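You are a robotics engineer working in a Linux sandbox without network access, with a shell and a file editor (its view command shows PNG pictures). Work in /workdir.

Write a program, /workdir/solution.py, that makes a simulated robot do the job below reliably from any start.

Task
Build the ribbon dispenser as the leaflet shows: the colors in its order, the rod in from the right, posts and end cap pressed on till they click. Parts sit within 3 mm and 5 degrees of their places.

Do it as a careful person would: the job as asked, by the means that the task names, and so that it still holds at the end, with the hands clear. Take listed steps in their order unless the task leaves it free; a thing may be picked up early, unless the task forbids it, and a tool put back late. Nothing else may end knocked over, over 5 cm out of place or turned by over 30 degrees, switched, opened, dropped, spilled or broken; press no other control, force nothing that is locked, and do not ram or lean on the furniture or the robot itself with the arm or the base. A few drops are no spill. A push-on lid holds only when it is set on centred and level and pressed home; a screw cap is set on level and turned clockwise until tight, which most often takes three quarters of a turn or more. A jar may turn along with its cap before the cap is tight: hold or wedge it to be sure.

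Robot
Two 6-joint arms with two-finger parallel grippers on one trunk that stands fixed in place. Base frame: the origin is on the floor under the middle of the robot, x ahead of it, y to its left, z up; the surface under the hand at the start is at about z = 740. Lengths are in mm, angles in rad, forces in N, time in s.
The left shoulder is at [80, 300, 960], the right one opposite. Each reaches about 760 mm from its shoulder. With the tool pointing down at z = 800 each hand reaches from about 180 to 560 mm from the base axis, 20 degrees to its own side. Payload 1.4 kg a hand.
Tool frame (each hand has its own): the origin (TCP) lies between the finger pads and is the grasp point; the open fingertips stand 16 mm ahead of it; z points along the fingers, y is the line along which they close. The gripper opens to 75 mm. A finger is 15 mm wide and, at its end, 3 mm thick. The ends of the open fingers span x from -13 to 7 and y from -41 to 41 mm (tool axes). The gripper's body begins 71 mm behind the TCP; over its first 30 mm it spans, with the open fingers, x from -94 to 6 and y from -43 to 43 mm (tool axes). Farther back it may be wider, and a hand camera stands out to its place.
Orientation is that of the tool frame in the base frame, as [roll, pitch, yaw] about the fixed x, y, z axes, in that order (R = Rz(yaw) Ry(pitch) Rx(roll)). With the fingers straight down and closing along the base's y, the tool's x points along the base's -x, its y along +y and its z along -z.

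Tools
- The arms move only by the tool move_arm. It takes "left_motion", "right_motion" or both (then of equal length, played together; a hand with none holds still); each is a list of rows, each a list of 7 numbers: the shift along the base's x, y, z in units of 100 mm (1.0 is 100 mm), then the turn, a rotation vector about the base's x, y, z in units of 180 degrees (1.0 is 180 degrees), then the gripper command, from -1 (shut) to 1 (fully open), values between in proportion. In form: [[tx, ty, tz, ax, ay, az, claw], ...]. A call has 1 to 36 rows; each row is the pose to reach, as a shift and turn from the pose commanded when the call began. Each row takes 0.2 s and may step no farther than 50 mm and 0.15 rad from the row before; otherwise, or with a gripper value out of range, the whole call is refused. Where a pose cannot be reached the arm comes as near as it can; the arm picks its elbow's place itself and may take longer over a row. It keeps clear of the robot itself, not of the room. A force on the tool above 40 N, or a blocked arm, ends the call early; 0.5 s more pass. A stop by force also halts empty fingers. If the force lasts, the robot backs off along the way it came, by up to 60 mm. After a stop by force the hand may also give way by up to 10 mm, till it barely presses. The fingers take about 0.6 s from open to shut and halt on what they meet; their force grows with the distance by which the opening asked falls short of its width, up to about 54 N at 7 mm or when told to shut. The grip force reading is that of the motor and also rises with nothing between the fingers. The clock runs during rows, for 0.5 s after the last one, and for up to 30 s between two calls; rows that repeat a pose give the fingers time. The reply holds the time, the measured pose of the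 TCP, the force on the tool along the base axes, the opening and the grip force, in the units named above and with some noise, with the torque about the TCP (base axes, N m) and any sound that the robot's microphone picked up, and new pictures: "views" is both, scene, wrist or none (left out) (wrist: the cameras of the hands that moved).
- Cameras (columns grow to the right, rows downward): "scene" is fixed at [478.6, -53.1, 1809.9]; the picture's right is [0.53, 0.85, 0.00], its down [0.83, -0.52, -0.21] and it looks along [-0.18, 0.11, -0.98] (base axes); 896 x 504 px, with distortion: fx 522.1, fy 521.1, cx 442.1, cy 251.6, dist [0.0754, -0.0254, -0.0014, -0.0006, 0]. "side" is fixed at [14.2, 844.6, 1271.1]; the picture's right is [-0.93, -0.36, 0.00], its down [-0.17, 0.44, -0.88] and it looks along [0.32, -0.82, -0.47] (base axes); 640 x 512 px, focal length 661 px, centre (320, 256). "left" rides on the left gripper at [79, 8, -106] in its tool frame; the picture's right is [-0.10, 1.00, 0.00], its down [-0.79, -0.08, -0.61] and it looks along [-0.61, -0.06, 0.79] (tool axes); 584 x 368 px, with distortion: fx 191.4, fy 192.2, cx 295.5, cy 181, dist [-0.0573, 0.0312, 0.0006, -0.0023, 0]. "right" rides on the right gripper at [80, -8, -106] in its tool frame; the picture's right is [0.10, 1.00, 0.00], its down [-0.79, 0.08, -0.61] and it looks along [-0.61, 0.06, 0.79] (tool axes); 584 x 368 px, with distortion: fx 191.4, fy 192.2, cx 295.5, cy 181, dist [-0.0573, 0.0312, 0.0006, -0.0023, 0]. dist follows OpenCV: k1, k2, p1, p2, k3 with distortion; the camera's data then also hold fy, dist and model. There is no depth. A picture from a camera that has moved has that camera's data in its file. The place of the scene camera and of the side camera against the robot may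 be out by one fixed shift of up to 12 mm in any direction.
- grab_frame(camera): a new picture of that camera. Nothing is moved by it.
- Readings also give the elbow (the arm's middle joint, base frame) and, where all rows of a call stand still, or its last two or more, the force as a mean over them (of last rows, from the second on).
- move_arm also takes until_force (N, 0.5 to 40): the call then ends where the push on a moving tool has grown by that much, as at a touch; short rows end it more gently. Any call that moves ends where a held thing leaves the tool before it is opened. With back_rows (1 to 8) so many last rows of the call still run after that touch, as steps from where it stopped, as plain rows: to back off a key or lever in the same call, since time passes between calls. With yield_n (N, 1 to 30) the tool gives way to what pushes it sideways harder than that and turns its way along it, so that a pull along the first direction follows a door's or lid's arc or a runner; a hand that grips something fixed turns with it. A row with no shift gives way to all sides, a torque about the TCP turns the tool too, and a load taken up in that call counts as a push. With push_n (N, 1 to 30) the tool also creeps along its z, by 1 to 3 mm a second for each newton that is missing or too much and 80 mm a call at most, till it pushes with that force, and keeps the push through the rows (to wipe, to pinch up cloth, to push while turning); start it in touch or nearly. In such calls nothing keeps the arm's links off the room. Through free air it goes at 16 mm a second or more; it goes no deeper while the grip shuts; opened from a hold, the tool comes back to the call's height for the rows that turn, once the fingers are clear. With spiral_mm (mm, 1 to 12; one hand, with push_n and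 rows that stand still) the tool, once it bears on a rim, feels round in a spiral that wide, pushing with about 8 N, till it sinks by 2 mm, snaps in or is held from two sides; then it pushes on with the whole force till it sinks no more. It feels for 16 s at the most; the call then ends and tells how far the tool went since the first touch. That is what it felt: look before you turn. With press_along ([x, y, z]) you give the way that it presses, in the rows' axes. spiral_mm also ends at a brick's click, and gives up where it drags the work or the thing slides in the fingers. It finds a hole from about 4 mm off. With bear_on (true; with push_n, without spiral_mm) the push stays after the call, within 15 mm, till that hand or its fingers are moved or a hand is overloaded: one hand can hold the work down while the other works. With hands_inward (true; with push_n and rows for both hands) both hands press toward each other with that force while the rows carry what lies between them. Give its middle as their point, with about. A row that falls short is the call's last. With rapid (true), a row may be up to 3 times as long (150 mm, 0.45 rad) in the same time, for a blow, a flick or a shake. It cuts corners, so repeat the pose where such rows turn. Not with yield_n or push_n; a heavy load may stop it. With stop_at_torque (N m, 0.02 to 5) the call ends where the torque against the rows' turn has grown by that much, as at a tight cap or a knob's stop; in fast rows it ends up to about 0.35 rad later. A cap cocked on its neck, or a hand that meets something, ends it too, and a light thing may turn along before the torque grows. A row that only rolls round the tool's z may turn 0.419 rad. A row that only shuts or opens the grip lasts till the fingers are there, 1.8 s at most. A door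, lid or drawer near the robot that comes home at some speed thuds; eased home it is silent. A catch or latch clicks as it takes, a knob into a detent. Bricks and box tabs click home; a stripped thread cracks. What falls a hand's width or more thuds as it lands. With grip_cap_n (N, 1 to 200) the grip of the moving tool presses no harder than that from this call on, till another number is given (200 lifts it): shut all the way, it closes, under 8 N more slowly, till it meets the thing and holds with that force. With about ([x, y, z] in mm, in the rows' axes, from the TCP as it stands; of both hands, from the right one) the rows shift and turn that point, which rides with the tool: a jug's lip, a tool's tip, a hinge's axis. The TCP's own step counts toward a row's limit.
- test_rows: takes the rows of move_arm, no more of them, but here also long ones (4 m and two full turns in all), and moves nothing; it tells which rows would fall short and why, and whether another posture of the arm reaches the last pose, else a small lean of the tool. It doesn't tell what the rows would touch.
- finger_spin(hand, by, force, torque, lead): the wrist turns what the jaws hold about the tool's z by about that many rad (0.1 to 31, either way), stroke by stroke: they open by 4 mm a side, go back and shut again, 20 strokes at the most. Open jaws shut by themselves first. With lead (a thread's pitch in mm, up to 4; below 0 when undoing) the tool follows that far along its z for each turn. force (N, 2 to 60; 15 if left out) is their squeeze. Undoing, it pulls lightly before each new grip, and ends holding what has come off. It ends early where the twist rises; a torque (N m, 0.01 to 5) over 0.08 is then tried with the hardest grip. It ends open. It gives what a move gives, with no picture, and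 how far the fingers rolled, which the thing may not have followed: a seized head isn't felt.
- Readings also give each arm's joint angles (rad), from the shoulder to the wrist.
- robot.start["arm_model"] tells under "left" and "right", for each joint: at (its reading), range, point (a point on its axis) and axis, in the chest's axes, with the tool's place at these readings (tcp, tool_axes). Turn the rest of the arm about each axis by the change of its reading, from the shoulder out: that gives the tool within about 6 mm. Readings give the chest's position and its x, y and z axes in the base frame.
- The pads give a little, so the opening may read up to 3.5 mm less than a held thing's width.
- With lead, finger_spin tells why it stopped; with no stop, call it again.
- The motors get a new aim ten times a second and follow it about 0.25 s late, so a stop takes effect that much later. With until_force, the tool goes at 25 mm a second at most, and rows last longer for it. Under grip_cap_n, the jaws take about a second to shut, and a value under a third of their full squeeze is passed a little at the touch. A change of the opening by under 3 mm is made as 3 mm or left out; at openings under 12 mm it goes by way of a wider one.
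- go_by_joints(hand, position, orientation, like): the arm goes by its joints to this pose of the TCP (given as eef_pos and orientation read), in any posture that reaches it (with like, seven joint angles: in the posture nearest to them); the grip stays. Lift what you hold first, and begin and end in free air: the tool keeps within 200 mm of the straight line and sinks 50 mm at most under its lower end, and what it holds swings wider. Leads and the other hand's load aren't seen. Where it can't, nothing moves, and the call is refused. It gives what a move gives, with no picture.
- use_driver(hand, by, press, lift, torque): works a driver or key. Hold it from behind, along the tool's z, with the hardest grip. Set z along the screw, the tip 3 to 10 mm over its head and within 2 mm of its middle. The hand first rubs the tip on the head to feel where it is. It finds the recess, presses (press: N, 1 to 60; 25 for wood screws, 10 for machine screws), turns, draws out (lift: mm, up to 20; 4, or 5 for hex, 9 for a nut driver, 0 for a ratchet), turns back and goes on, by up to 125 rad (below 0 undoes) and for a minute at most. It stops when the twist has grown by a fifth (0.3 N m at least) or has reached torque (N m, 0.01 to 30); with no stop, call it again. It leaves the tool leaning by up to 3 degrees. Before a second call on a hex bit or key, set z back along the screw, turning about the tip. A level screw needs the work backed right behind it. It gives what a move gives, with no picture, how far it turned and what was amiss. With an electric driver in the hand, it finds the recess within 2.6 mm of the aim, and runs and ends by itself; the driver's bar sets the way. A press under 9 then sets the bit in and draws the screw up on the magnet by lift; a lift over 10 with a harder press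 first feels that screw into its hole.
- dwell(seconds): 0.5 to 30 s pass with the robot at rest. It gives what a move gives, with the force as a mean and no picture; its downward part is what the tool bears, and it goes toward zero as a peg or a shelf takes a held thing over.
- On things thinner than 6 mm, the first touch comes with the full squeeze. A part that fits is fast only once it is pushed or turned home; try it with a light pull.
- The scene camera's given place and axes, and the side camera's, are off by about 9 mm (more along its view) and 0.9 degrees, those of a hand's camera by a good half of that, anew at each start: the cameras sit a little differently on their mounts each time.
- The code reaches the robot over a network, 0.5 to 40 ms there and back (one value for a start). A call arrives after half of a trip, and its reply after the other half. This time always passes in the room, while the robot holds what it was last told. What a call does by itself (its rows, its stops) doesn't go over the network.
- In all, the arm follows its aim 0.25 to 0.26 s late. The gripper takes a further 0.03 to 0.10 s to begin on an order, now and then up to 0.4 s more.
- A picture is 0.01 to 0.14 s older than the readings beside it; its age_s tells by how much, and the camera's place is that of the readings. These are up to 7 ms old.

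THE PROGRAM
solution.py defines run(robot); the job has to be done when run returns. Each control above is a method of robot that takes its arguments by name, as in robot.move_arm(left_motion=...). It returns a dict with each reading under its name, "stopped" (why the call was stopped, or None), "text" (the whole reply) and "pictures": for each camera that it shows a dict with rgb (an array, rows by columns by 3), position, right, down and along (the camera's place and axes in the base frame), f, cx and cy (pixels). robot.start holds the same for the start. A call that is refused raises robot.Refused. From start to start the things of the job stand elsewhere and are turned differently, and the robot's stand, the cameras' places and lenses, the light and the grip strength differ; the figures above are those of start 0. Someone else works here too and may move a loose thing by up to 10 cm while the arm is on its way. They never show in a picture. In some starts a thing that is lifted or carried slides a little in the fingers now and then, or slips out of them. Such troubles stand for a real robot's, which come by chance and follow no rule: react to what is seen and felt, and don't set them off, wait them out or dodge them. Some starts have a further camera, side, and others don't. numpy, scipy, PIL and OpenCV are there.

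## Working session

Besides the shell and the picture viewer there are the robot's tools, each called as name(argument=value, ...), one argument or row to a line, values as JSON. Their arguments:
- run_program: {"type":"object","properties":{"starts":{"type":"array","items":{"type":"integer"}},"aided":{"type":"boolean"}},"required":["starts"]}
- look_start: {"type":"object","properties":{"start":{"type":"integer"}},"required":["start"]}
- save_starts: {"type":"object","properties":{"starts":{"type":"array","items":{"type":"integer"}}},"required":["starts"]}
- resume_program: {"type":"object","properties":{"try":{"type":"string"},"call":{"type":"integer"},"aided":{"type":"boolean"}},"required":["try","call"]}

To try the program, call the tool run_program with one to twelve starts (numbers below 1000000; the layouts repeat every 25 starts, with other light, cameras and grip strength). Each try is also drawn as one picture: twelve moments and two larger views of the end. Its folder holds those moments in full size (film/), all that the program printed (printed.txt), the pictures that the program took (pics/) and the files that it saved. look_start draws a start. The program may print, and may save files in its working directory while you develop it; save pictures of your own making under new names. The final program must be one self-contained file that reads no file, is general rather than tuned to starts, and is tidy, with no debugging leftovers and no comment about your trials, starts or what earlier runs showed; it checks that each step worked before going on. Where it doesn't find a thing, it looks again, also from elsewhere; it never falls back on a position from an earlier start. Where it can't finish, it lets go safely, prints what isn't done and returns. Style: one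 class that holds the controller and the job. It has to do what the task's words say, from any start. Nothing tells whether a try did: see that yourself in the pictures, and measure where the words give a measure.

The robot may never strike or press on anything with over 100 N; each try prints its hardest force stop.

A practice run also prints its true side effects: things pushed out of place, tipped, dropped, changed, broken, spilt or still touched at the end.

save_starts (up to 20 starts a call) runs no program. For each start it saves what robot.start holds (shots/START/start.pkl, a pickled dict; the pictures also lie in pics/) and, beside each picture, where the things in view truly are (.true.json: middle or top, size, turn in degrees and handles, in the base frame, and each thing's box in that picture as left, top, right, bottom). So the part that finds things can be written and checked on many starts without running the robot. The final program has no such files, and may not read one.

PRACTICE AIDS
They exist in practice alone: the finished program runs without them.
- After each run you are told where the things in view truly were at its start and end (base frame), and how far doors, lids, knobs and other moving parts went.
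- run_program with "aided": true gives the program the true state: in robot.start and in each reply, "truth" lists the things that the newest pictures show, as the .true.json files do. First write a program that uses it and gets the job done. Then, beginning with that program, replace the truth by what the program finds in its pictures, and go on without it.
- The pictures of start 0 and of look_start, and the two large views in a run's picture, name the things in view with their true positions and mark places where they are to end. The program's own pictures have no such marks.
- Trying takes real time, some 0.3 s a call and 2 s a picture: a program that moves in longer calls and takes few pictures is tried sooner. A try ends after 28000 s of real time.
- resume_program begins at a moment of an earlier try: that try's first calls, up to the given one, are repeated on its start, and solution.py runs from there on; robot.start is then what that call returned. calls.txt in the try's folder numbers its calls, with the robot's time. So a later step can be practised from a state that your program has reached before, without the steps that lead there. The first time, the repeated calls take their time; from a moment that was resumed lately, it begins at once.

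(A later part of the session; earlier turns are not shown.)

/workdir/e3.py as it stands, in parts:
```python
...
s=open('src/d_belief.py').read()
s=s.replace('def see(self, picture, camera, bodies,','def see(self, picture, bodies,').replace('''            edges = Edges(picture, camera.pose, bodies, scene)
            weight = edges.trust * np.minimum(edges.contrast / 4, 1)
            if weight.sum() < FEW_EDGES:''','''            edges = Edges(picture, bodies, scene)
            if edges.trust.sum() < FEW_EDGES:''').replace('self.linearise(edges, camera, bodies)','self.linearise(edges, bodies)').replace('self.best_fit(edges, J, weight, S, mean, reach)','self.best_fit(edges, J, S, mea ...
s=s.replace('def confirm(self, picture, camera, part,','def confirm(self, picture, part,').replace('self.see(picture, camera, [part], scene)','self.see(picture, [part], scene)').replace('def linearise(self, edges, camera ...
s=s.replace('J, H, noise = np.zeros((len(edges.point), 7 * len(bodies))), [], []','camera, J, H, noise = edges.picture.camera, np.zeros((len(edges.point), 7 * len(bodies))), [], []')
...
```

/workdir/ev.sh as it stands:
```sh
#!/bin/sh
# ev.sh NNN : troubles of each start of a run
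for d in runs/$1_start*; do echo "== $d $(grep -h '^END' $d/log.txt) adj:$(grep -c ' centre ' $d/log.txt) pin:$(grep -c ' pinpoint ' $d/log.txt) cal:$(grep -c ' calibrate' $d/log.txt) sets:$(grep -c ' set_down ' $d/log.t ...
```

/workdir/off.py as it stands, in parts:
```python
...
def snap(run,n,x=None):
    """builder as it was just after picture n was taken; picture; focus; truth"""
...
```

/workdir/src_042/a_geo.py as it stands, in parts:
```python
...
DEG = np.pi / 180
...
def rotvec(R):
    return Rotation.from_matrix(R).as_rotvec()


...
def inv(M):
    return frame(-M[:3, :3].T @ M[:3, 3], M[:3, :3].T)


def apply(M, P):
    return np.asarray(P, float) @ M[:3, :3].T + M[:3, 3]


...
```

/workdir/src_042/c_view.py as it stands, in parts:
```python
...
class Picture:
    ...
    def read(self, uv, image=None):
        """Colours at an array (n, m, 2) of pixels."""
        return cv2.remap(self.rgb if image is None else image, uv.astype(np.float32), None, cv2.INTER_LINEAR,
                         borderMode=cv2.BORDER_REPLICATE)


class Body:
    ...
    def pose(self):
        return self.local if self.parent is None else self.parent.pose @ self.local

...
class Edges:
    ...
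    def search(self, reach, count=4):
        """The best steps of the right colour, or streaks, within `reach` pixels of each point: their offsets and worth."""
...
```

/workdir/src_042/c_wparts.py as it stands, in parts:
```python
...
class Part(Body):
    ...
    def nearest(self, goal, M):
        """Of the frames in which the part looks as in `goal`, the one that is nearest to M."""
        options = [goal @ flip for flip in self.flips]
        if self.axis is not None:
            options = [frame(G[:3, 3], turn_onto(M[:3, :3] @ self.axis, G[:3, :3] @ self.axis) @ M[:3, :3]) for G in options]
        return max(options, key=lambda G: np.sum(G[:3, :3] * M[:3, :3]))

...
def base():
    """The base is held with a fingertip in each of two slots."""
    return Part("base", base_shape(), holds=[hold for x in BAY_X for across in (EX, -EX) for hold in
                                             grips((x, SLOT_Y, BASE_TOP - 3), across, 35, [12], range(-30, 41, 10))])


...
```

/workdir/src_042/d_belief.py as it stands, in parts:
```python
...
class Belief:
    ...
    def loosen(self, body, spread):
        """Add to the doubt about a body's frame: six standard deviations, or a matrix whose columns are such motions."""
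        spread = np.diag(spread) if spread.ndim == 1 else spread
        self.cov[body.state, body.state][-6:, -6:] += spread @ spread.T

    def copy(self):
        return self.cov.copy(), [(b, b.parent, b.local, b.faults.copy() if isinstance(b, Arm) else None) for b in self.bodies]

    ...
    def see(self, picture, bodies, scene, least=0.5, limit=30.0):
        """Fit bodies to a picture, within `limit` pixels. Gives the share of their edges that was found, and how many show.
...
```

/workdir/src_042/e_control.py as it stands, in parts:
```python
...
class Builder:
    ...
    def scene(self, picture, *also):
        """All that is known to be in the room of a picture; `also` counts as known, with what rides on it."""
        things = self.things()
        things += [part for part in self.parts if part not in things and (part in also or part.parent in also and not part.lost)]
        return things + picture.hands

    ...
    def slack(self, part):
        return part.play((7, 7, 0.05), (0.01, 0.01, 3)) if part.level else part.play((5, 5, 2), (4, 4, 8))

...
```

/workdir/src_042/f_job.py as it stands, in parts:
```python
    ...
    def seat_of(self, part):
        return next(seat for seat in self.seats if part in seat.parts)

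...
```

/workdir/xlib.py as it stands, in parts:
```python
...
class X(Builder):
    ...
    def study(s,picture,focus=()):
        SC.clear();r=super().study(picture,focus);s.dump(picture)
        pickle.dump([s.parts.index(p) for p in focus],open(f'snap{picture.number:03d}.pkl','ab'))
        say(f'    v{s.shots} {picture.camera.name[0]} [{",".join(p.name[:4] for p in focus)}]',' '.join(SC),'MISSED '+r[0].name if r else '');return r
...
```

```bash
cd /workdir; ./ev.sh 042 12; awk '/fit end cap/{f=1} f' runs/042_start64/log.txt | grep -v -E "vantage|meeting -> \(inf|misfit" | cut -c1-210 | head -150
```

```text
== runs/042_start44 END 14 105 pictures, cpu 70 odd [15, 27] 306 MB adj:2 pin:1 cal:1 sets:4
   ! 321 heard: thud | stopped in row 9 (right hand): the held thing left the tool; the commanded pose is now the measured one
HALT stopped in row 9 (right hand): the held thing left the tool; the commanded pose is now the measured one
== runs/042_start64 END 10 201 pictures, cpu 282 odd [32, 25] 299 MB adj:2 pin:25 cal:2 sets:5
HALT the end cap does not sit right
HALT the end cap could not be laid ready
HALT the fingers did not close on the end cap
HALT the end cap is not where it was
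HALT the end cap is nowhere to be seen
FAILED the fingers did not close on the end cap
== runs/042_start65 END 14 119 pictures, cpu 109 odd [36, 17] 335 MB adj:4 pin:3 cal:1 sets:3
   ! 72 heard: thud | stopped in row 9 (left hand): the held thing left the tool; the commanded pose is now the measured one
HALT stopped in row 9 (left hand): the held thing left the tool; the commanded pose is now the measured one
   ! 156 stopped in row 4 (left hand): the held thing left the tool; the commanded pose is now the measured one
HALT stopped in row 4 (left hand): the held thing left the tool; the commanded pose is now the measured one
HALT the fingers did not close on the divider
HALT a pose was out of reach
== runs/042_start70 END 14 85 pictures, cpu 59 odd [20, 11] 269 MB adj:2 pin:0 cal:1 sets:3
== runs/042_start71 END 14 82 pictures, cpu 77 odd [44, 17] 288 MB adj:3 pin:0 cal:1 sets:4
== runs/042_start72 END 14 82 pictures, cpu 55 odd [13, 27] 268 MB adj:0 pin:0 cal:1 sets:3
== runs/042_start73 END 14 81 pictures, cpu 75 odd [19, 38] 276 MB adj:1 pin:0 cal:1 sets:4
== runs/042_start74 END 14 103 pictures, cpu 64 odd [14, 16] 273 MB adj:4 pin:0 cal:1 sets:4
HALT the purple spool is out of reach
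286 529s fit end cap
286 529s prepare end cap end cap
  plan -> (right <0 0 13|yaw 0 lean 0 side 0> 22 <246 124 763|yaw 95 lean 0 side 0> <246 124 750|yaw 95 lean -180 side 0>) 7.0s
286 529s take right end cap <0 0 13|yaw 0 lean 0 side 0> 22
    v76 r [end ] rod 9 end 8 bar7 
    shut 20.8 53.8
292 551s set_down right <246 124 763|yaw 95 lean 0 side 0> <246 124 750|yaw 95 lean -180 side 0>
    v77 r [end ] base8 spoo9 pink7 gree7 yell6 end 9 purp4 divi7 divi9 divi8 divi9 divi7 
    v78 find1 end cap False [249.3 123.  750.9] z [0.0, 0.0, 1.0] x [-0.1, 1.0, -0.0] 0.5s [84, 83, 81] [113, 30]
    v78 r [end ] base8 spoo9 pink7 gree8 yell7 purp6 divi7 divi9 divi9 divi9 divi8 end 9 
  plan -> (left <-5 0 8|yaw -180 lean -30 side 0> 22 <426 262 803|yaw 86 lean -30 side 0> None) 7.2s
299 566s take left end cap <-5 0 8|yaw -180 lean -30 side 0> 22 16
299 566s park right
    v79 l [end ] base8 rod 9 purp8 yell9 rod6 end 10 gree6 divi8 divi8 pink1 divi9 divi8 
    shut 21.1 54.0
    v80 l [base,end ] spoo9 base8 pink7 end 9 divi8 rod10 divi3 
309 602s take right rod <106 0 4|yaw -180 lean 59 side 0> 22.0 13
    v81 r [rod] base7 spoo7 rod 10 purp5 rod5 rod7 divi8 
    v82 r [rod] base7 spoo7 rod 9 purp5 rod6 rod6 divi8 
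    shut 20.5 53.8
       [('r', [417.2, 53.1, 800.2], [0.6, -0.1, 0.1], [-0.06, -0.01, -0.18])]
316 616s insert left end cap <426 262 803|yaw 86 lean -30 side 0>
      off 40.2 [0.  1.9 0.5] F [ 0.  -0.4 -0.2]
    v83 l [base,end ] spoo9 base8 base8 pink7 gree6 end 9 divi6 divi5 
      off 24.6 [ 0.   0.1 -3.7] F [ 1.4  0.7 -0.9]
      off 21.0 [ 0.  -0.4 -2.1] F [ 1.3  0.9 -0.5]
      off 11.1 [ 0.  -1.6 -2.3] F [-0.1  2.3 -0.4]
    v84 l [base,end ] spoo9 base8 pink7 gree8 end 9 divi6 divi5 divi4 
      off 18.2 [0.  4.  1.7] F [-0.5 -0.2  0.8]
      off 19.4 [0.  1.4 0.3] F [ 0.4  0.3 -1.5]
      off 10.5 [ 0.  -0.4 -0.1] F [ 1.6  1.9 -0.5]
    v85 l [base,end ] spoo9 base8 pink7 end 9 divi4 divi4 
    v86 l [base,end ] spoo9 base8 base8 pink7 gree7 end 8 divi6 divi4 divi5 
      off 22.8 [ 0.  -2.6 -1.9] F [-0.2  0.3  0.7]
      off 21.4 [0.  2.1 0.4] F [-0.2  0.7 -0.4]
      off 10.9 [ 0.   0.  -0.2] F [ 0.6  3.4 -0.3]
      off 20.2 [0.  2.4 3. ] F [-0.2  0.2  0.4]
      off 20.0 [0.  1.4 2.7] F [-0.4 -0.8  0.8]
      off 11.2 [0.  0.9 0.6] F [ 0.7  1.7 -0.8]
    v87 l [base,end ] spoo9 base8 base8 pink7 gree8 end 8 end 9 divi5 divi5 divi3 
      off 19.8 [0.  2.6 2.2] F [-0.8 -0.8  0.9]
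      off 21.1 [0.  1.3 1.5] F [-0.4  0.1 -0.3]
      off 10.6 [ 0.  -0.4 -0.4] F [1.  2.2 0. ]
      off 19.9 [0.  2.9 0.4] F [-0.9  0.2 -0.6]
      off 19.9 [ 0.   2.  -0.7] F [-0.9 -1.7  0. ]
      off 10.3 [ 0.   1.3 -2.1] F [0.5 1.3 0. ]
346 652s press left end cap
       [('l', [426.0, 270.3, 800.3], [0.2, 7.3, 0.3], [0.05, -0.01, -0.05]), ('r', [417.0, 52.8, 800.6], [-0.7, -5.9, 1.2], [0.05, -0.01, -0.29])]
       [('l', [425.3, 268.6, 801.3], [-0.8, 10.0, -1.8], [0.07, -0.01, -0.06]), ('r', [416.7, 53.2, 801.0], [-0.7, -9.3, 0.9], [0.04, -0.02, -0.2])]
       [('l', [425.2, 267.6, 801.4], [-0.5, 14.5, -0.7], [0.05, -0.01, -0.11]), ('r', [417.4, 53.9, 801.5], [-0.5, -12.9, 0.7], [-0.06, 0.0, -0.26])]
       [('l', [424.6, 266.6, 801.5], [0.4, 18.4, 0.1], [0.08, 0.01, -0.14]), ('r', [417.6, 54.3, 801.8], [-2.0, -17.9, 0.1], [-0.09, 0.01, -0.17])]
       [('l', [424.3, 265.7, 801.9], [0.3, 22.8, -0.7], [0.16, -0.04, -0.12]), ('r', [418.8, 55.1, 802.4], [-0.6, -19.8, 0.4], [-0.14, 0.0, -0.17])]
       [('l', [423.6, 264.9, 802.2], [0.4, 24.6, -0.5], [0.17, 0.01, -0.17]), ('r', [419.1, 55.6, 803.0], [-1.8, -23.8, 0.9], [-0.15, -0.02, -0.16])]
       [('l', [415.1, 241.1, 809.3], [1.6, 21.0, -0.6], [0.28, -0.06, -0.06]), ('r', [419.5, 66.2, 809.2], [2.1, -20.0, -3.3], [-0.07, -0.04, -0.21])]
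       [('l', [414.8, 240.2, 809.8], [2.1, 26.4, 0.2], [0.28, -0.03, -0.08]), ('r', [419.9, 67.2, 809.9], [-1.0, -26.3, 1.1], [-0.19, -0.04, -0.26])]
       [('l', [418.7, 255.4, 805.0], [-1.1, -0.4, -0.2], [-0.02, 0.0, 0.0]), ('r', [416.5, 57.0, 801.9], [0.4, -0.1, -0.6], [0.16, -0.03, -0.05])]
       [('r', [415.8, 56.8, 801.3], [-0.7, -0.7, -0.8], [0.0, 0.03, -0.02])]
       [('r', [416.3, 55.8, 801.2], [0.4, 0.6, -0.9], [0.11, -0.04, -0.04])]
    v88 l [base,end ] base9 spoo10 pink0 gree1 yell3 end 3 end 9 divi1 divi0 divi2 divi3 
HALT the end cap does not sit right
363 677s fit end cap
363 677s prepare end cap end cap
  plan -> None 0.1s
363 677s pinpoint end cap
    v89 l [] base7 spoo10 rod 9 pink1 gree3 yell3 purp7 divi3 divi2 divi1 divi3 divi5 bar8 
    v90 l [] base8 rod 9 pink1 gree1 yell0 purp1 divi1 divi3 divi2 divi5 divi8 
    v91 l [] spoo9 base7 pink1 divi3 divi2 gree0 
    v91 find3 end cap False [416.9 256.2 794. ] z [0.02, 0.04, 1.0] x [0.04, -1.0, 0.04] 1.2s [7, 2, 0] [40, 90]
    v92 l [] spoo9 base8 rod 9 gree3 pink1 yell7 purp7 rod7 divi2 divi4 divi1 divi7 divi3 bar9 post10 
    v92 find1 end cap True [367.7 -24.2 777.8] z [0.11, -0.23, 0.97] x [-0.41, 0.87, 0.26] 2.0s [29, 26, 25] []
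371 697s pinpoint end cap
371 697s park right
    v93 l [] rod 9 base7 purp5 rod5 bar8 post9 divi4 yell8 divi3 
374 709s park left
    v94 r [] base9 spoo8 rod 9 purp3 rod7 post9 bar9 divi8 
    v95 r [] base7 spoo7 rod 8 purp7 yell5 gree3 rod6 pink2 bar8 divi4 post10 divi4 divi3 divi2 divi0 
    v95 find3 end cap False [367.7 -24.  777.8] z [0.11, -0.23, 0.97] x [-0.41, 0.87, 0.26] 1.4s [29, 0] [40, 90]
380 727s park left right
    v96 s [] spoo5 base8 rod 9 pink1 gree3 yell7 purp9 bar7 post8 divi4 divi2 divi3 divi8 divi6 
    v96 find1 end cap True [368.5 -67.8 776.3] z [-0.0, 0.0, -1.0] x [0.02, 1.0, 0.0] 1.2s [11, 10, 6] []
382 735s pinpoint end cap
    v97 r [] base8 rod 8 purp5 yell5 gree6 rod7 bar8 post7 divi4 divi4 divi4 divi4 
    v98 r [] base9 spoo9 rod 9 purp7 yell5 gree0 pink0 post9 bar9 divi9 divi3 divi1 divi0 divi0 
386 747s park right
    v99 l [] rod 9 base10 bar8 post8 divi2 
    v99 find3 end cap True [372.2 -96.7 760.3] z [-0.07, -0.25, -0.97] x [-0.02, 0.97, -0.25] 1.4s [58, 56, 50] [40, 90]
  plan -> None 6.7s
390 764s sweep end cap
390 764s park left
    v100 r [end ] rod 9 base8 spoo3 purp8 yell6 gree1 rod8 bar8 pink2 end 7 end 8 post10 divi8 divi4 divi2 divi1 divi2 
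397 796s pinpoint end cap
    v101 r [] base9 rod 8 spoo9 bar9 post9 divi8 divi2 
400 800s park right
    v102 l [] rod 9 bar9 post9 
403 812s park left
    v103 r [] base8 rod 9 spoo8 purp5 rod8 bar9 post9 divi7 divi6 divi0 
    v103 find3 end cap True [ 372.6 -116.4  759. ] z [0.04, 0.04, -1.0] x [0.01, 1.0, 0.04] 2.0s [65, 64, 63] [40, 90]
  plan -> None 7.1s
406 822s sweep end cap
406 822s park left
    v104 r [end ] rod 9 base9 bar8 post6 end 7 end 7 
412 844s pinpoint end cap
    v105 r [] rod 9 bar8 
    v106 r [] rod 8 base8 spoo6 purp6 yell7 gree3 rod5 bar8 pink0 post9 divi8 
417 855s park right
    v107 l [] rod 9 base8 bar8 post9 divi2 rod5 
    v107 find3 end cap True [ 372.6 -117.4  760.8] z [-0.06, -0.01, 1.0] x [0.03, -1.0, -0.01] 2.6s [49, 46, 41] [40, 90]
  plan -> None 7.1s
421 872s sweep end cap
421 872s park right
    v108 l [end ] rod 9 base8 purp5 bar9 end 4 end 7 post9 rod6 divi7 
429 898s pinpoint end cap
    v109 l [] base8 rod 9 purp6 yell5 gree4 rod6 bar9 pink2 post8 divi4 divi6 divi5 divi4 divi4 
432 903s park left
    v110 r [] rod 8 base8 purp6 rod6 bar9 divi9 divi3 divi2 divi3 
435 916s park right
    v111 l [] rod 9 base9 bar7 post8 rod6 divi1 
    v111 find3 end cap False [ 420.9 -104.4  760.8] z [-0.06, -0.01, 1.0] x [0.03, -1.0, -0.01] 1.0s [20, 0, -3] [40, 90]
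439 932s park left
    v112 r [] rod 8 base9 purp7 yell5 rod6 bar8 post8 divi8 divi5 divi1 
    v112 find1 end cap False [ 420.9 -104.4  760.8] z [-0.06, -0.01, 1.0] x [0.03, -1.0, -0.01] 0.4s [0] []
442 947s park left right
    v113 s [] spoo5 base8 rod 9 pink1 gree3 yell7 purp8 bar8 post8 divi4 divi2 divi3 divi7 divi6 
    v113 find1 end cap True [ 368.7 -125.5  776.3] z [-0.02, 0.01, 1.0] x [-0.99, -0.13, -0.01] 0.8s [10, 8, 7] []
444 954s pinpoint end cap
    v114 r [] rod 9 base9 purp5 bar8 post9 rod6 divi7 
446 959s park right
    v115 l [] rod 8 base8 bar8 post9 divi0 
450 974s park left
    v116 r [] rod 8 base8 spoo8 purp5 yell5 gree0 bar8 post9 divi9 divi3 
    v116 find3 end cap True [ 371.8 -144.7  762. ] z [-0.03, -0.06, -1.0] x [-0.03, -1.0, 0.06] 2.3s [60, 55, 54] [40, 90]
  plan -> None 7.2s
453 988s sweep end cap
453 988s park left
    v117 r [end ] rod 9 bar8 end 5 end 8 
458 1008s pinpoint end cap
    v118 r [] rod 8 base8 spoo8 purp6 yell6 gree0 rod6 bar1 post9 divi9 divi4 divi1 
461 1012s park right
    v119 l [] rod 9 bar1 post8 
464 1024s park left
    v120 r [] rod 9 base8 purp7 yell6 gree3 bar1 rod7 pink4 post9 divi7 divi5 divi3 divi5 
    v120 find3 end cap False [ 420.1 -131.8  762. ] z [-0.03, -0.06, -1.0] x [-0.03, -1.0, 0.06] 1.0s [0] [40, 90]
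    v121 r [] base8 rod 9 spoo7 purp8 yell7 gree7 pink4 rod6 bar0 post8 divi8 divi8 divi7 divi5 divi2 
    v121 find1 end cap False [ 420.1 -131.8  762. ] z [-0.03, -0.06, -1.0] x [-0.03, -1.0, 0.06] 1.1s [0] []
469 1039s park left right
    v122 s [] spoo5 base8 rod 8 pink1 gree3 yell7 purp9 bar1 post8 divi4 divi3 divi3 divi7 divi6 
    v122 find1 end cap True [373.3 -17.7 776.3] z [-0.0, -0.0, 1.0] x [0.94, 0.35, 0.0] 0.7s [9, 8, 6] []
471 1044s pinpoint end cap
    v123 r [] base7 spoo9 rod 9 purp6 yell4 gree0 rod6 pink0 post8 bar0 divi7 divi5 divi6 divi4 divi1 
473 1050s park right
```

View /workdir/runs/042_start64/film.png

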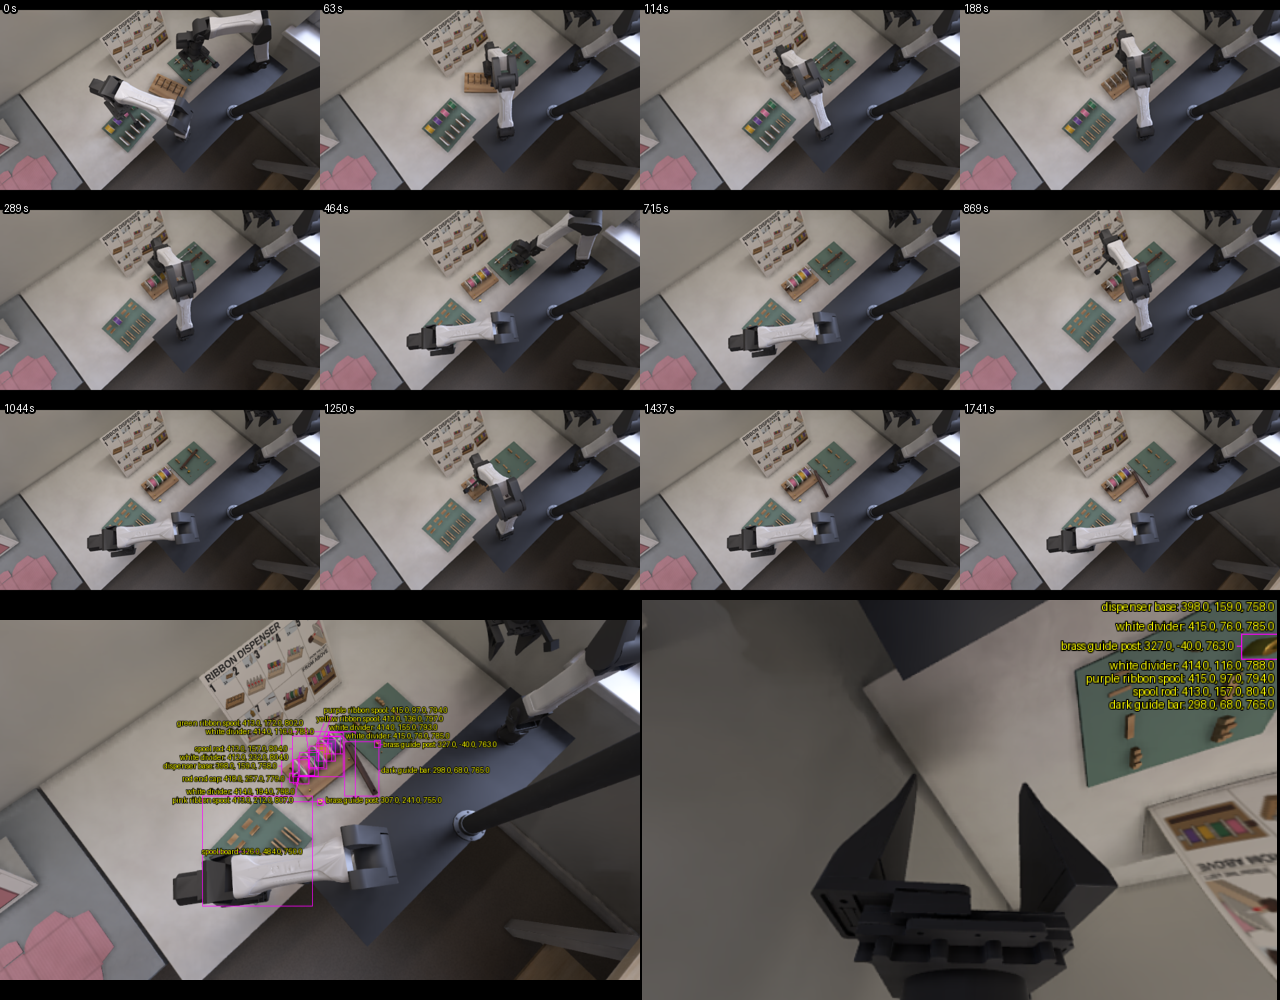

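```bash
cd /workdir; rm -f tmp/a.png; python3 - <<'E'
import cv2,numpy as np
c=lambda n:cv2.resize(cv2.imread(f'runs/042_start64/v{n:03d}.jpg')[60:460,380:800],None,fx=1.25,fy=1.25)
cv2.imwrite('tmp/a.png',np.vstack([np.hstack([c(n) for n in r]) for r in((79,80,83),(85,87,88))]))
E
cat > t64.py <<'E'
import glob,re,numpy as np
for f in sorted(glob.glob('runs/03[0-9]_*/log.txt')+glob.glob('runs/04[2-9]_*/log.txt')):
    t=open(f).read()
    for m in re.finditer(r'insert left end cap <(\S+) (\S+) (\d+)\|yaw (\S+) lean (\S+) side (\S+)>\n(.*?)press left end cap\n((?:\s+[\[!].*\n)+)',t,re.S):
        offs=re.findall(r'off (\S+) \[\s*(\S+)\s+(\S+)\s+(\S+?)\s*\] F \[\s*(\S+)\s+(\S+)\s+(\S+?)\s*\]',m[7])
        offs=[tuple(map(float,o)) for o in offs]
        tr=[f'{o[0]:.1f}({o[2]:.1f},{o[3]:.1f};{o[5]:.1f})' for o in offs if o[0]<16.5]
        lines=m[8].split('\n');P=[];k=None
        for l in lines:
            if 'snap' in l and k is None: k=len(P)
            if l.strip().startswith("[('l'") and "'r'" in l: P.append(eval(l))
            elif not l.strip().startswith('!'): break
        d=[np.linalg.norm(np.subtract(p[0][1],p[1][1])) for p in P]
        print(f[5:16],'lean',m[5],'click',k,'first-last %.1f'%(d[0]-d[-1]),' '.join(tr))
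        break
E
python3 t64.py; grep -n "def cap_shape" -A8 src/b_shapes.py; grep -n "def rod_shape" -A8 src/b_shapes.py; grep -n "def post_shape" -A8 src/b_shapes.py
```

```text
034_start14 lean -29 click None first-last 3.7 8.1(-0.8,-0.8;1.5)
034_start15 lean -19 click None first-last 3.4 15.1(1.8,-1.4;4.5) 7.8(-1.0,-1.4;0.5)
034_start2/ lean -49 click 3 first-last 5.2 7.8(-0.2,-0.1;-0.2)
034_start20 lean -29 click None first-last 3.1 14.6(3.1,-1.2;3.2) 8.1(-2.2,0.3;0.6)
035_start40 lean 39 click 4 first-last 1.6 14.5(2.2,-1.3;2.8) 8.9(-1.4,0.1;0.2)
035_start41 lean -49 click 4 first-last 1.7 7.3(0.4,0.2;0.4)
035_start42 lean -39 click 4 first-last 1.2 13.0(0.8,-1.8;2.1) 9.7(1.6,0.0;0.7)
035_start43 lean -49 click 3 first-last 2.0 8.5(-0.3,-1.1;0.4)
035_start44 lean -39 click 3 first-last 2.1 7.2(-0.3,-1.0;0.4)
035_start45 lean -29 click 4 first-last 1.7 13.4(1.7,-2.4;4.4) 8.7(-0.2,0.2;0.8)
035_start46 lean -29 click 3 first-last 2.2 15.3(1.2,-2.2;2.3) 9.2(-2.0,-0.8;0.5)
035_start47 lean 49 click 3 first-last 1.9 8.7(1.2,-0.6;0.2)
036_start48 lean -29 click 3 first-last 2.0 7.1(0.7,-0.3;0.4)
036_start49 lean -29 click 3 first-last 2.1 15.7(1.0,-2.4;2.4) 9.5(-0.2,-0.4;-0.7)
036_start50 lean -29 click 3 first-last 2.3 15.5(1.4,-2.1;4.0) 15.1(2.3,-0.3;3.7) 7.5(-2.2,-0.3;0.9)
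036_start51 lean -39 click 4 first-last 0.6 8.5(-0.5,-0.3;0.1)
036_start52 lean -29 click 3 first-last 2.0 8.1(0.3,0.5;0.3)
036_start53 lean -29 click 3 first-last 1.7 8.0(-1.5,-1.7;-0.1)
036_start54 lean -49 click 4 first-last 2.2 13.5(0.8,-2.6;2.7) 8.9(-1.5,-0.1;0.8)
036_start55 lean 49 click 3 first-last 1.3 6.5(1.5,0.1;0.3)
036_start56 lean -30 click 4 first-last 1.2 6.7(-0.6,-0.2;0.0)
036_start57 lean -19 click 3 first-last 2.4 6.8(-1.2,-0.5;-0.7)
037_start56 lean -30 click 4 first-last 1.8 7.1(0.1,-0.3;0.2)
038_start58 lean -29 click 3 first-last 1.9 8.2(-0.1,-0.3;0.7)
038_start59 lean -29 click 3 first-last 2.6 8.9(0.4,0.2;0.6)
038_start60 lean -29 click 4 first-last 1.3 13.9(1.0,-1.3;2.8) 6.7(-0.9,0.8;-0.3)
038_start61 lean 49 click 3 first-last 1.9 7.4(0.1,0.4;-0.2)
038_start62 lean -29 click 4 first-last 2.1 13.0(0.8,-2.2;1.1) 9.8(-0.6,0.3;-0.3)
038_start63 lean -49 click 3 first-last 0.8 11.3(-0.1,-2.5;3.3) 16.2(-0.8,1.2;0.4) 9.5(-0.0,-0.5;1.4)
038_start65 lean -29 click 3 first-last 1.9 7.6(-0.7,-1.3;0.2)
038_start66 lean -39 click 3 first-last 1.4 7.5(0.5,0.8;0.2)
038_start67 lean -40 click 4 first-last 1.8 7.2(-0.4,-0.5;0.4)
038_start68 lean -29 click 4 first-last 0.6 8.7(-1.4,-0.7;0.2)
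038_start69 lean -39 click 3 first-last 2.3 8.6(0.8,-1.3;0.0)
042_start44 lean -39 click 3 first-last 2.5 8.7(-1.3,-0.8;1.3)
042_start64 lean -30 click None first-last 19.2 11.1(-1.6,-2.3;2.3) 10.5(-0.4,-0.1;1.9) 10.9(0.0,-0.2;3.4) 11.2(0.9,0.6;1.7) 10.6(-0.4,-0.4;2.2) 10.3(1.3,-2.1;1.3)
042_start65 lean -19 click 3 first-last 1.2 13.7(2.9,-1.4;2.6) 8.2(0.2,0.9;1.1)
042_start70 lean -19 click 3 first-last 1.3 8.3(-0.5,-0.5;0.1)
042_start71 lean -19 click 3 first-last 2.0 8.0(-0.7,0.0;0.7)
042_start72 lean -49 click 3 first-last 1.3 8.9(-0.5,-0.5;0.1)
042_start73 lean -29 click 3 first-last 1.4 7.9(1.9,1.0;-0.2)
042_start74 lean -29 click 3 first-last 2.3 8.4(-1.6,-0.7;0.3)
137:def cap_shape():
138-    return [lathe([(-CAP_HALF, 8.1), (-CAP_HALF + 3.8, CAP_R), (CAP_HALF, CAP_R)], "walnut", axis=0),
139-            lathe([(0, 4.3), (CAP_HALF + 0.05, 4.3)], "bore", axis=0, trust=0.3)]
140-
141-
142-def post_shape():
143-    return [lathe([(-POST_HALF, POST_R), (POST_BEVEL, POST_R)], "brass"),
144-            lathe([(POST_BEVEL, 3.0), (POST_HALF - 4, 3.0), (POST_HALF, 1.2)], "brass", sides=12),
145-            lathe([(-POST_HALF - 0.05, 4.3), (0, 4.3)], "bore", trust=0.3, sides=12)]
131:def rod_shape():
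132-    shaft = lathe([(-ROD_HALF, 0.9), (-ROD_HALF + 6, ROD_R), (HEAD_FROM, ROD_R)], "steel", axis=0)
133-    shaft.core, shaft.girth = np.array([[(-ROD_HALF + 4, 0, 0), (HEAD_FROM - 3, 0, 0)]]), ROD_R
134-    return [shaft, lathe([(HEAD_FROM, HEAD_R), (ROD_HALF, HEAD_R)], "steel", axis=0)]
135-
136-
137-def cap_shape():
138-    return [lathe([(-CAP_HALF, 8.1), (-CAP_HALF + 3.8, CAP_R), (CAP_HALF, CAP_R)], "walnut", axis=0),
139-            lathe([(0, 4.3), (CAP_HALF + 0.05, 4.3)], "bore", axis=0, trust=0.3)]
142:def post_shape():
143-    return [lathe([(-POST_HALF, POST_R), (POST_BEVEL, POST_R)], "brass"),
144-            lathe([(POST_BEVEL, 3.0), (POST_HALF - 4, 3.0), (POST_HALF, 1.2)], "brass", sides=12),
145-            lathe([(-POST_HALF - 0.05, 4.3), (0, 4.3)], "bore", trust=0.3, sides=12)]
146-
147-
148-def bar_shape():
149-    x, y, z = BAR_HALF
150-    return [box((-x, x), (-y, y), (-z, z), "varnish")] + [
```

View /workdir/tmp/a.png

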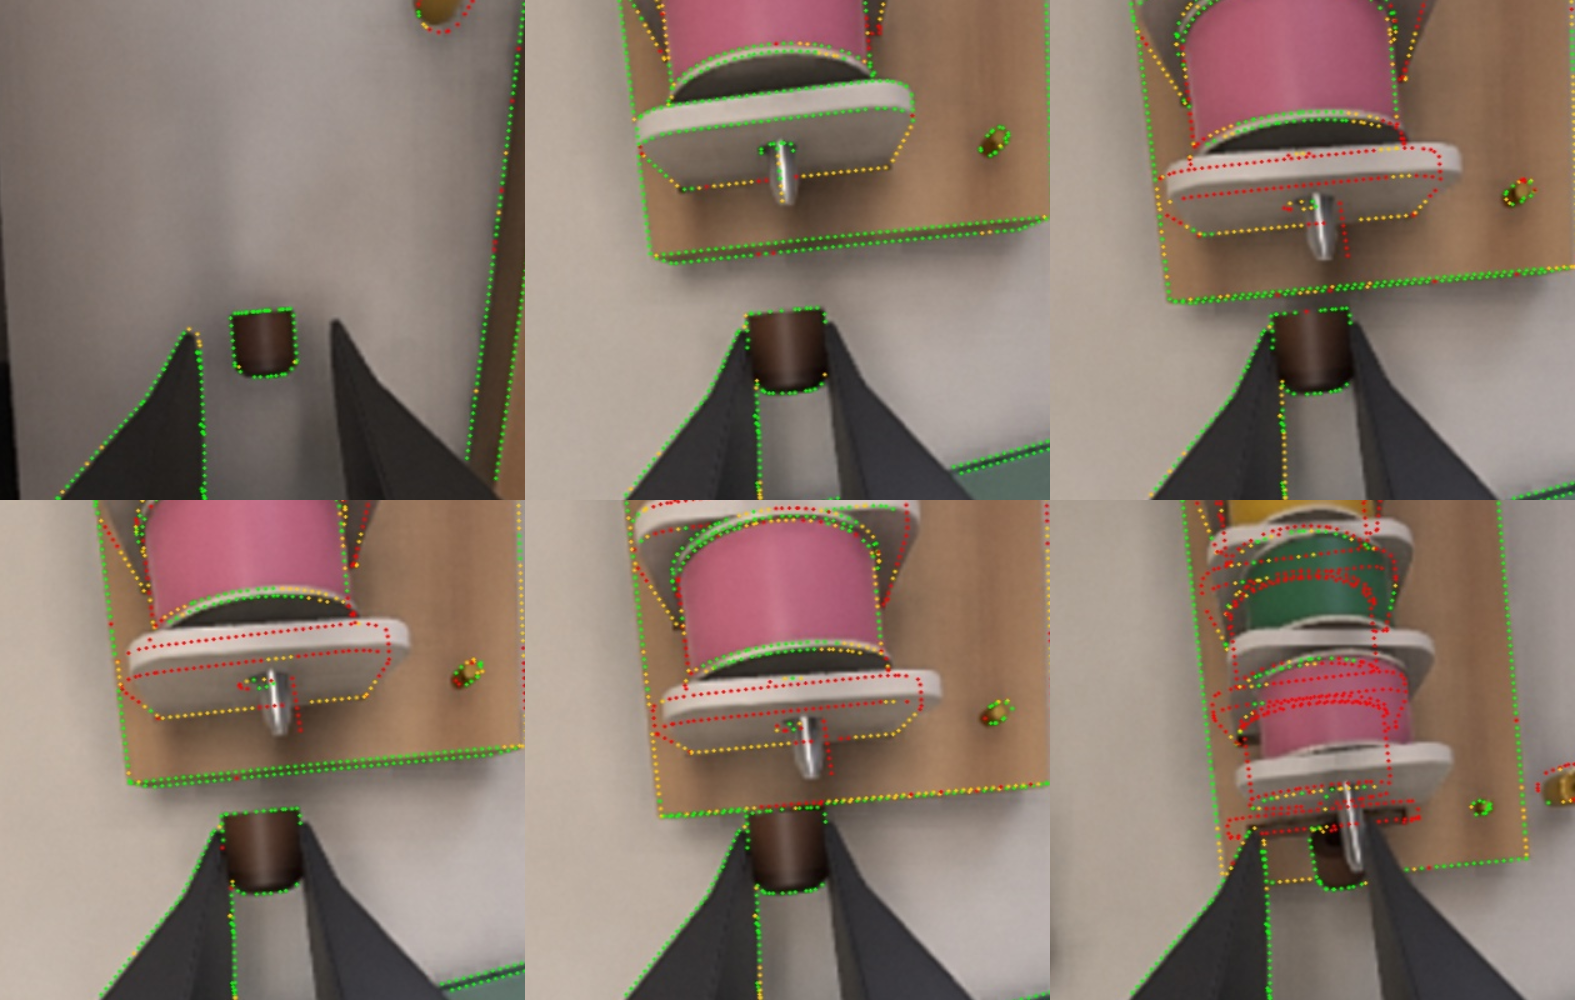

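```bash
cd /workdir; cat > t65.py <<'E'
from off import *
import re
def mis(x,part,seat):
    H=x.base.pose@seat.local;G=part.nearest(H,part.pose);Rb=x.base.pose[:3,:3]
    return np.r_[Rb.T@(part.place-H[:3,3]),Rb.T@rotvec(part.pose[:3,:3]@G[:3,:3].T)/DEG].round(1)
for n in (80,81,82,83):
    x,p,f,t=snap('042_start64',n);a=mis(x,x.rod,x.seat_of(x.rod));x.study(p,f);print(n,a,mis(x,x.rod,x.seat_of(x.rod)))
for f in sorted(glob.glob('runs/03[5-8]_*/log.txt')+glob.glob('runs/042_*/log.txt')):
    t=open(f).read();run=f.split('/')[1]
    m=re.search(r'insert left end cap <(\S+) (\S+) (\d+)\|.*?v(\d+) l.*?press left end cap\n\s+(\[.*?\n)',t,re.S)
    if not m or not os.path.exists(f'runs/{run}/snap{int(m[4]):03d}.pkl'): continue
    x,p,fo,_=snap(run,int(m[4]));r=mis(x,x.rod,x.seat_of(x.rod))
    d=min(x.dividers,key=lambda d:apply(inv(x.base.pose),d.place)[0]);was=d.local.copy()
    x.study(p,fo);s0=x.belief.see(p,[d],x.scene(p),np.inf)
    x.belief.loosen(d,x.slack(d));s=x.belief.see(p,[d],x.scene(p))
    print(run,'rod',r[[0,1,2,4,5]],'div',(d.local-was)[:3,3].round(1),'%.2f %.2f'%(s0[0],s[0]),'short %.1f'%(eval(m[5])[0][1][1]-int(m[2])))
E
python3 t65.py
```

```text
80 [-0.  0. -0.  0.  0.  0.] [ 0.  -0.1 -0.   0.  -0.   0. ]
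81 [ 0.  -0.1 -0.  -0.  -0.   0. ] [ 1.1 -8.8 -0.3  0.   0.4  4.7]
82 [ 1.  -8.8 -0.3  0.   0.4  4.7] [ 1.1 -8.7 -0.5  0.   0.3  4.5]
83 [-0.7 -5.   1.   0.   0.8  4.3] [-0.9 -4.4  1.1  0.   0.8  4.1]
035_start40 rod [-6.4 -2.6  3.3  0.7  0.8] div [ 0.  0. -0.] 0.24 0.38 short 0.1
035_start41 rod [-0.2  0.1  2.2  0.5  0.1] div [ 0.3  0.3 -1.3] 0.80 0.78 short 2.2
035_start42 rod [-3.9 -2.7  2.3  0.6  0.5] div [-0.5  0.6  0. ] 0.82 0.81 short -2.0
035_start43 rod [-1.3 -3.   1.5  0.6  0.6] div [ 0.1  0.1 -0.6] 0.77 0.76 short 1.3
035_start44 rod [-4.4 -1.4  1.5  0.6  0.4] div [-3.1 -0.9 -0. ] 0.33 0.72 short 3.1
035_start45 rod [-3.5 -2.4  3.3  0.6  0.7] div [-1.1 -0.5  1.4] 0.20 0.88 short -1.0
035_start46 rod [-4.3 -0.8  2.3  0.8  0.2] div [-1.2 -1.3 -0.8] 0.20 0.80 short 0.5
035_start47 rod [-3.1 -1.   1.4  0.5  0.1] div [ 0.  0. -0.] 0.38 0.41 short 0.0
036_start48 rod [-1.9  1.1  1.   0.3 -0.1] div [-1.9  0.1  0.7] 0.22 0.84 short 1.7
036_start49 rod [-4.5 -1.5  2.   0.7  0.2] div [-0.7  0.2 -0. ] 0.84 0.84 short 1.4
036_start50 rod [-2.3 -0.1  1.7  0.7 -0.1] div [-1.8 -0.6  1.6] 0.24 0.89 short -0.4
036_start51 rod [-1.  -1.3  1.5  0.7  0.5] div [-0.8 -0.2  0.7] 0.75 0.79 short -2.3
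036_start52 rod [-3.7 -3.2  2.3  1.1  0.5] div [-0.9  0.1 -0.2] 0.82 0.85 short 1.0
036_start53 rod [-5.  -2.5  1.7  0.7  0.4] div [-0.3  0.  -0.1] 0.78 0.80 short 1.0
036_start54 rod [-4.8 -1.7  2.9  0.7  0.9] div [-1.7 -0.4  1.8] 0.72 0.78 short 2.1
036_start55 rod [-2.4 -1.2  1.5  0.3  0.5] div [-0.  0. -0.] 0.36 0.41 short -0.7
036_start56 rod [-4.1 -1.9  1.2  0.5  0.5] div [-2.1 -0.3 -0.8] 0.46 0.75 short 1.6
036_start57 rod [-2.2 -1.5  1.3  0.6  0.1] div [ 0.5 -0.3 -0.2] 0.77 0.58 short 1.6
037_start56 rod [-3.9 -1.8  1.5  0.3  0.5] div [-2.2 -0.2 -0.3] 0.43 0.80 short 0.8
038_start58 rod [-4.4 -2.9  2.   0.6  0.3] div [-0.5 -0.2 -0.2] 0.82 0.81 short -0.5
038_start59 rod [-3.2 -3.1  1.7  0.6  0.4] div [-0.1  1.  -0.4] 0.80 0.82 short 3.8
038_start60 rod [-1.2 -1.2  2.3  0.4  0.6] div [-0.3 -0.8  0.1] 0.82 0.85 short 0.1
038_start61 rod [-1.4 -2.3  1.6  0.6  0.4] div [-0. -0. -0.] 0.39 0.40 short 0.8
038_start62 rod [-4.7 -1.5  2.3  0.5  0.6] div [-1.4 -1.7 -0.3] 0.25 0.84 short -1.3
038_start63 rod [ 2.3 -0.5  1.2  0.8 -0. ] div [ 0.3 -0.6  0.7] 0.74 0.80 short -0.8
038_start65 rod [-4.4 -3.3  1.9  0.5  0.8] div [ 0.  -0.1 -1.6] 0.83 0.86 short 1.7
038_start66 rod [ 0.7 -0.6  2.8  0.5  0.3] div [0.3 0.9 0.5] 0.76 0.80 short -2.4
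038_start67 rod [-3.6 -0.   1.5  0.5  0.2] div [-2.6 -0.7 -0. ] 0.42 0.75 short -0.4
038_start68 rod [1.1 0.5 2.  0.7 0.3] div [-0.5 -0.3  0.5] 0.80 0.78 short -2.2
038_start69 rod [-4.3  1.1  1.6  0.6 -0. ] div [-0.2  0.2 -0.2] 0.84 0.82 short 0.7
042_start44 rod [-3.9 -1.1  1.6  0.6  0.2] div [-2.6 -0.1 -0.4] 0.46 0.76 short 3.1
042_start64 rod [-0.7 -5.   1.   0.8  4.3] div [-0.1 -2.1  4.7] 0.58 0.86 short 8.3
042_start65 rod [-4.2 -1.9  3.5  0.8  0.8] div [ 0.4 -0.2  1.8] 0.87 0.77 short 1.0
042_start70 rod [-3.1 -2.4  1.   0.3  0.4] div [-2.1 -0.3  0.6] 0.26 0.85 short 2.8
042_start71 rod [-0.2 -2.2  2.4  0.8  0.5] div [ 2.2 -0.2 -1. ] 0.05 0.70 short -0.9
042_start72 rod [-0.4 -2.   2.   0.9  0.4] div [-0.5 -0.2  0.9] 0.86 0.87 short 2.7
042_start73 rod [-3.5 -0.9  1.5  0.7  0.1] div [-0.5  0.4  0. ] 0.79 0.80 short 1.4
042_start74 rod [-2.2 -0.4  0.5  0.1 -0.1] div [-0.   0.1 -0.7] 0.78 0.78 short 2.7
```

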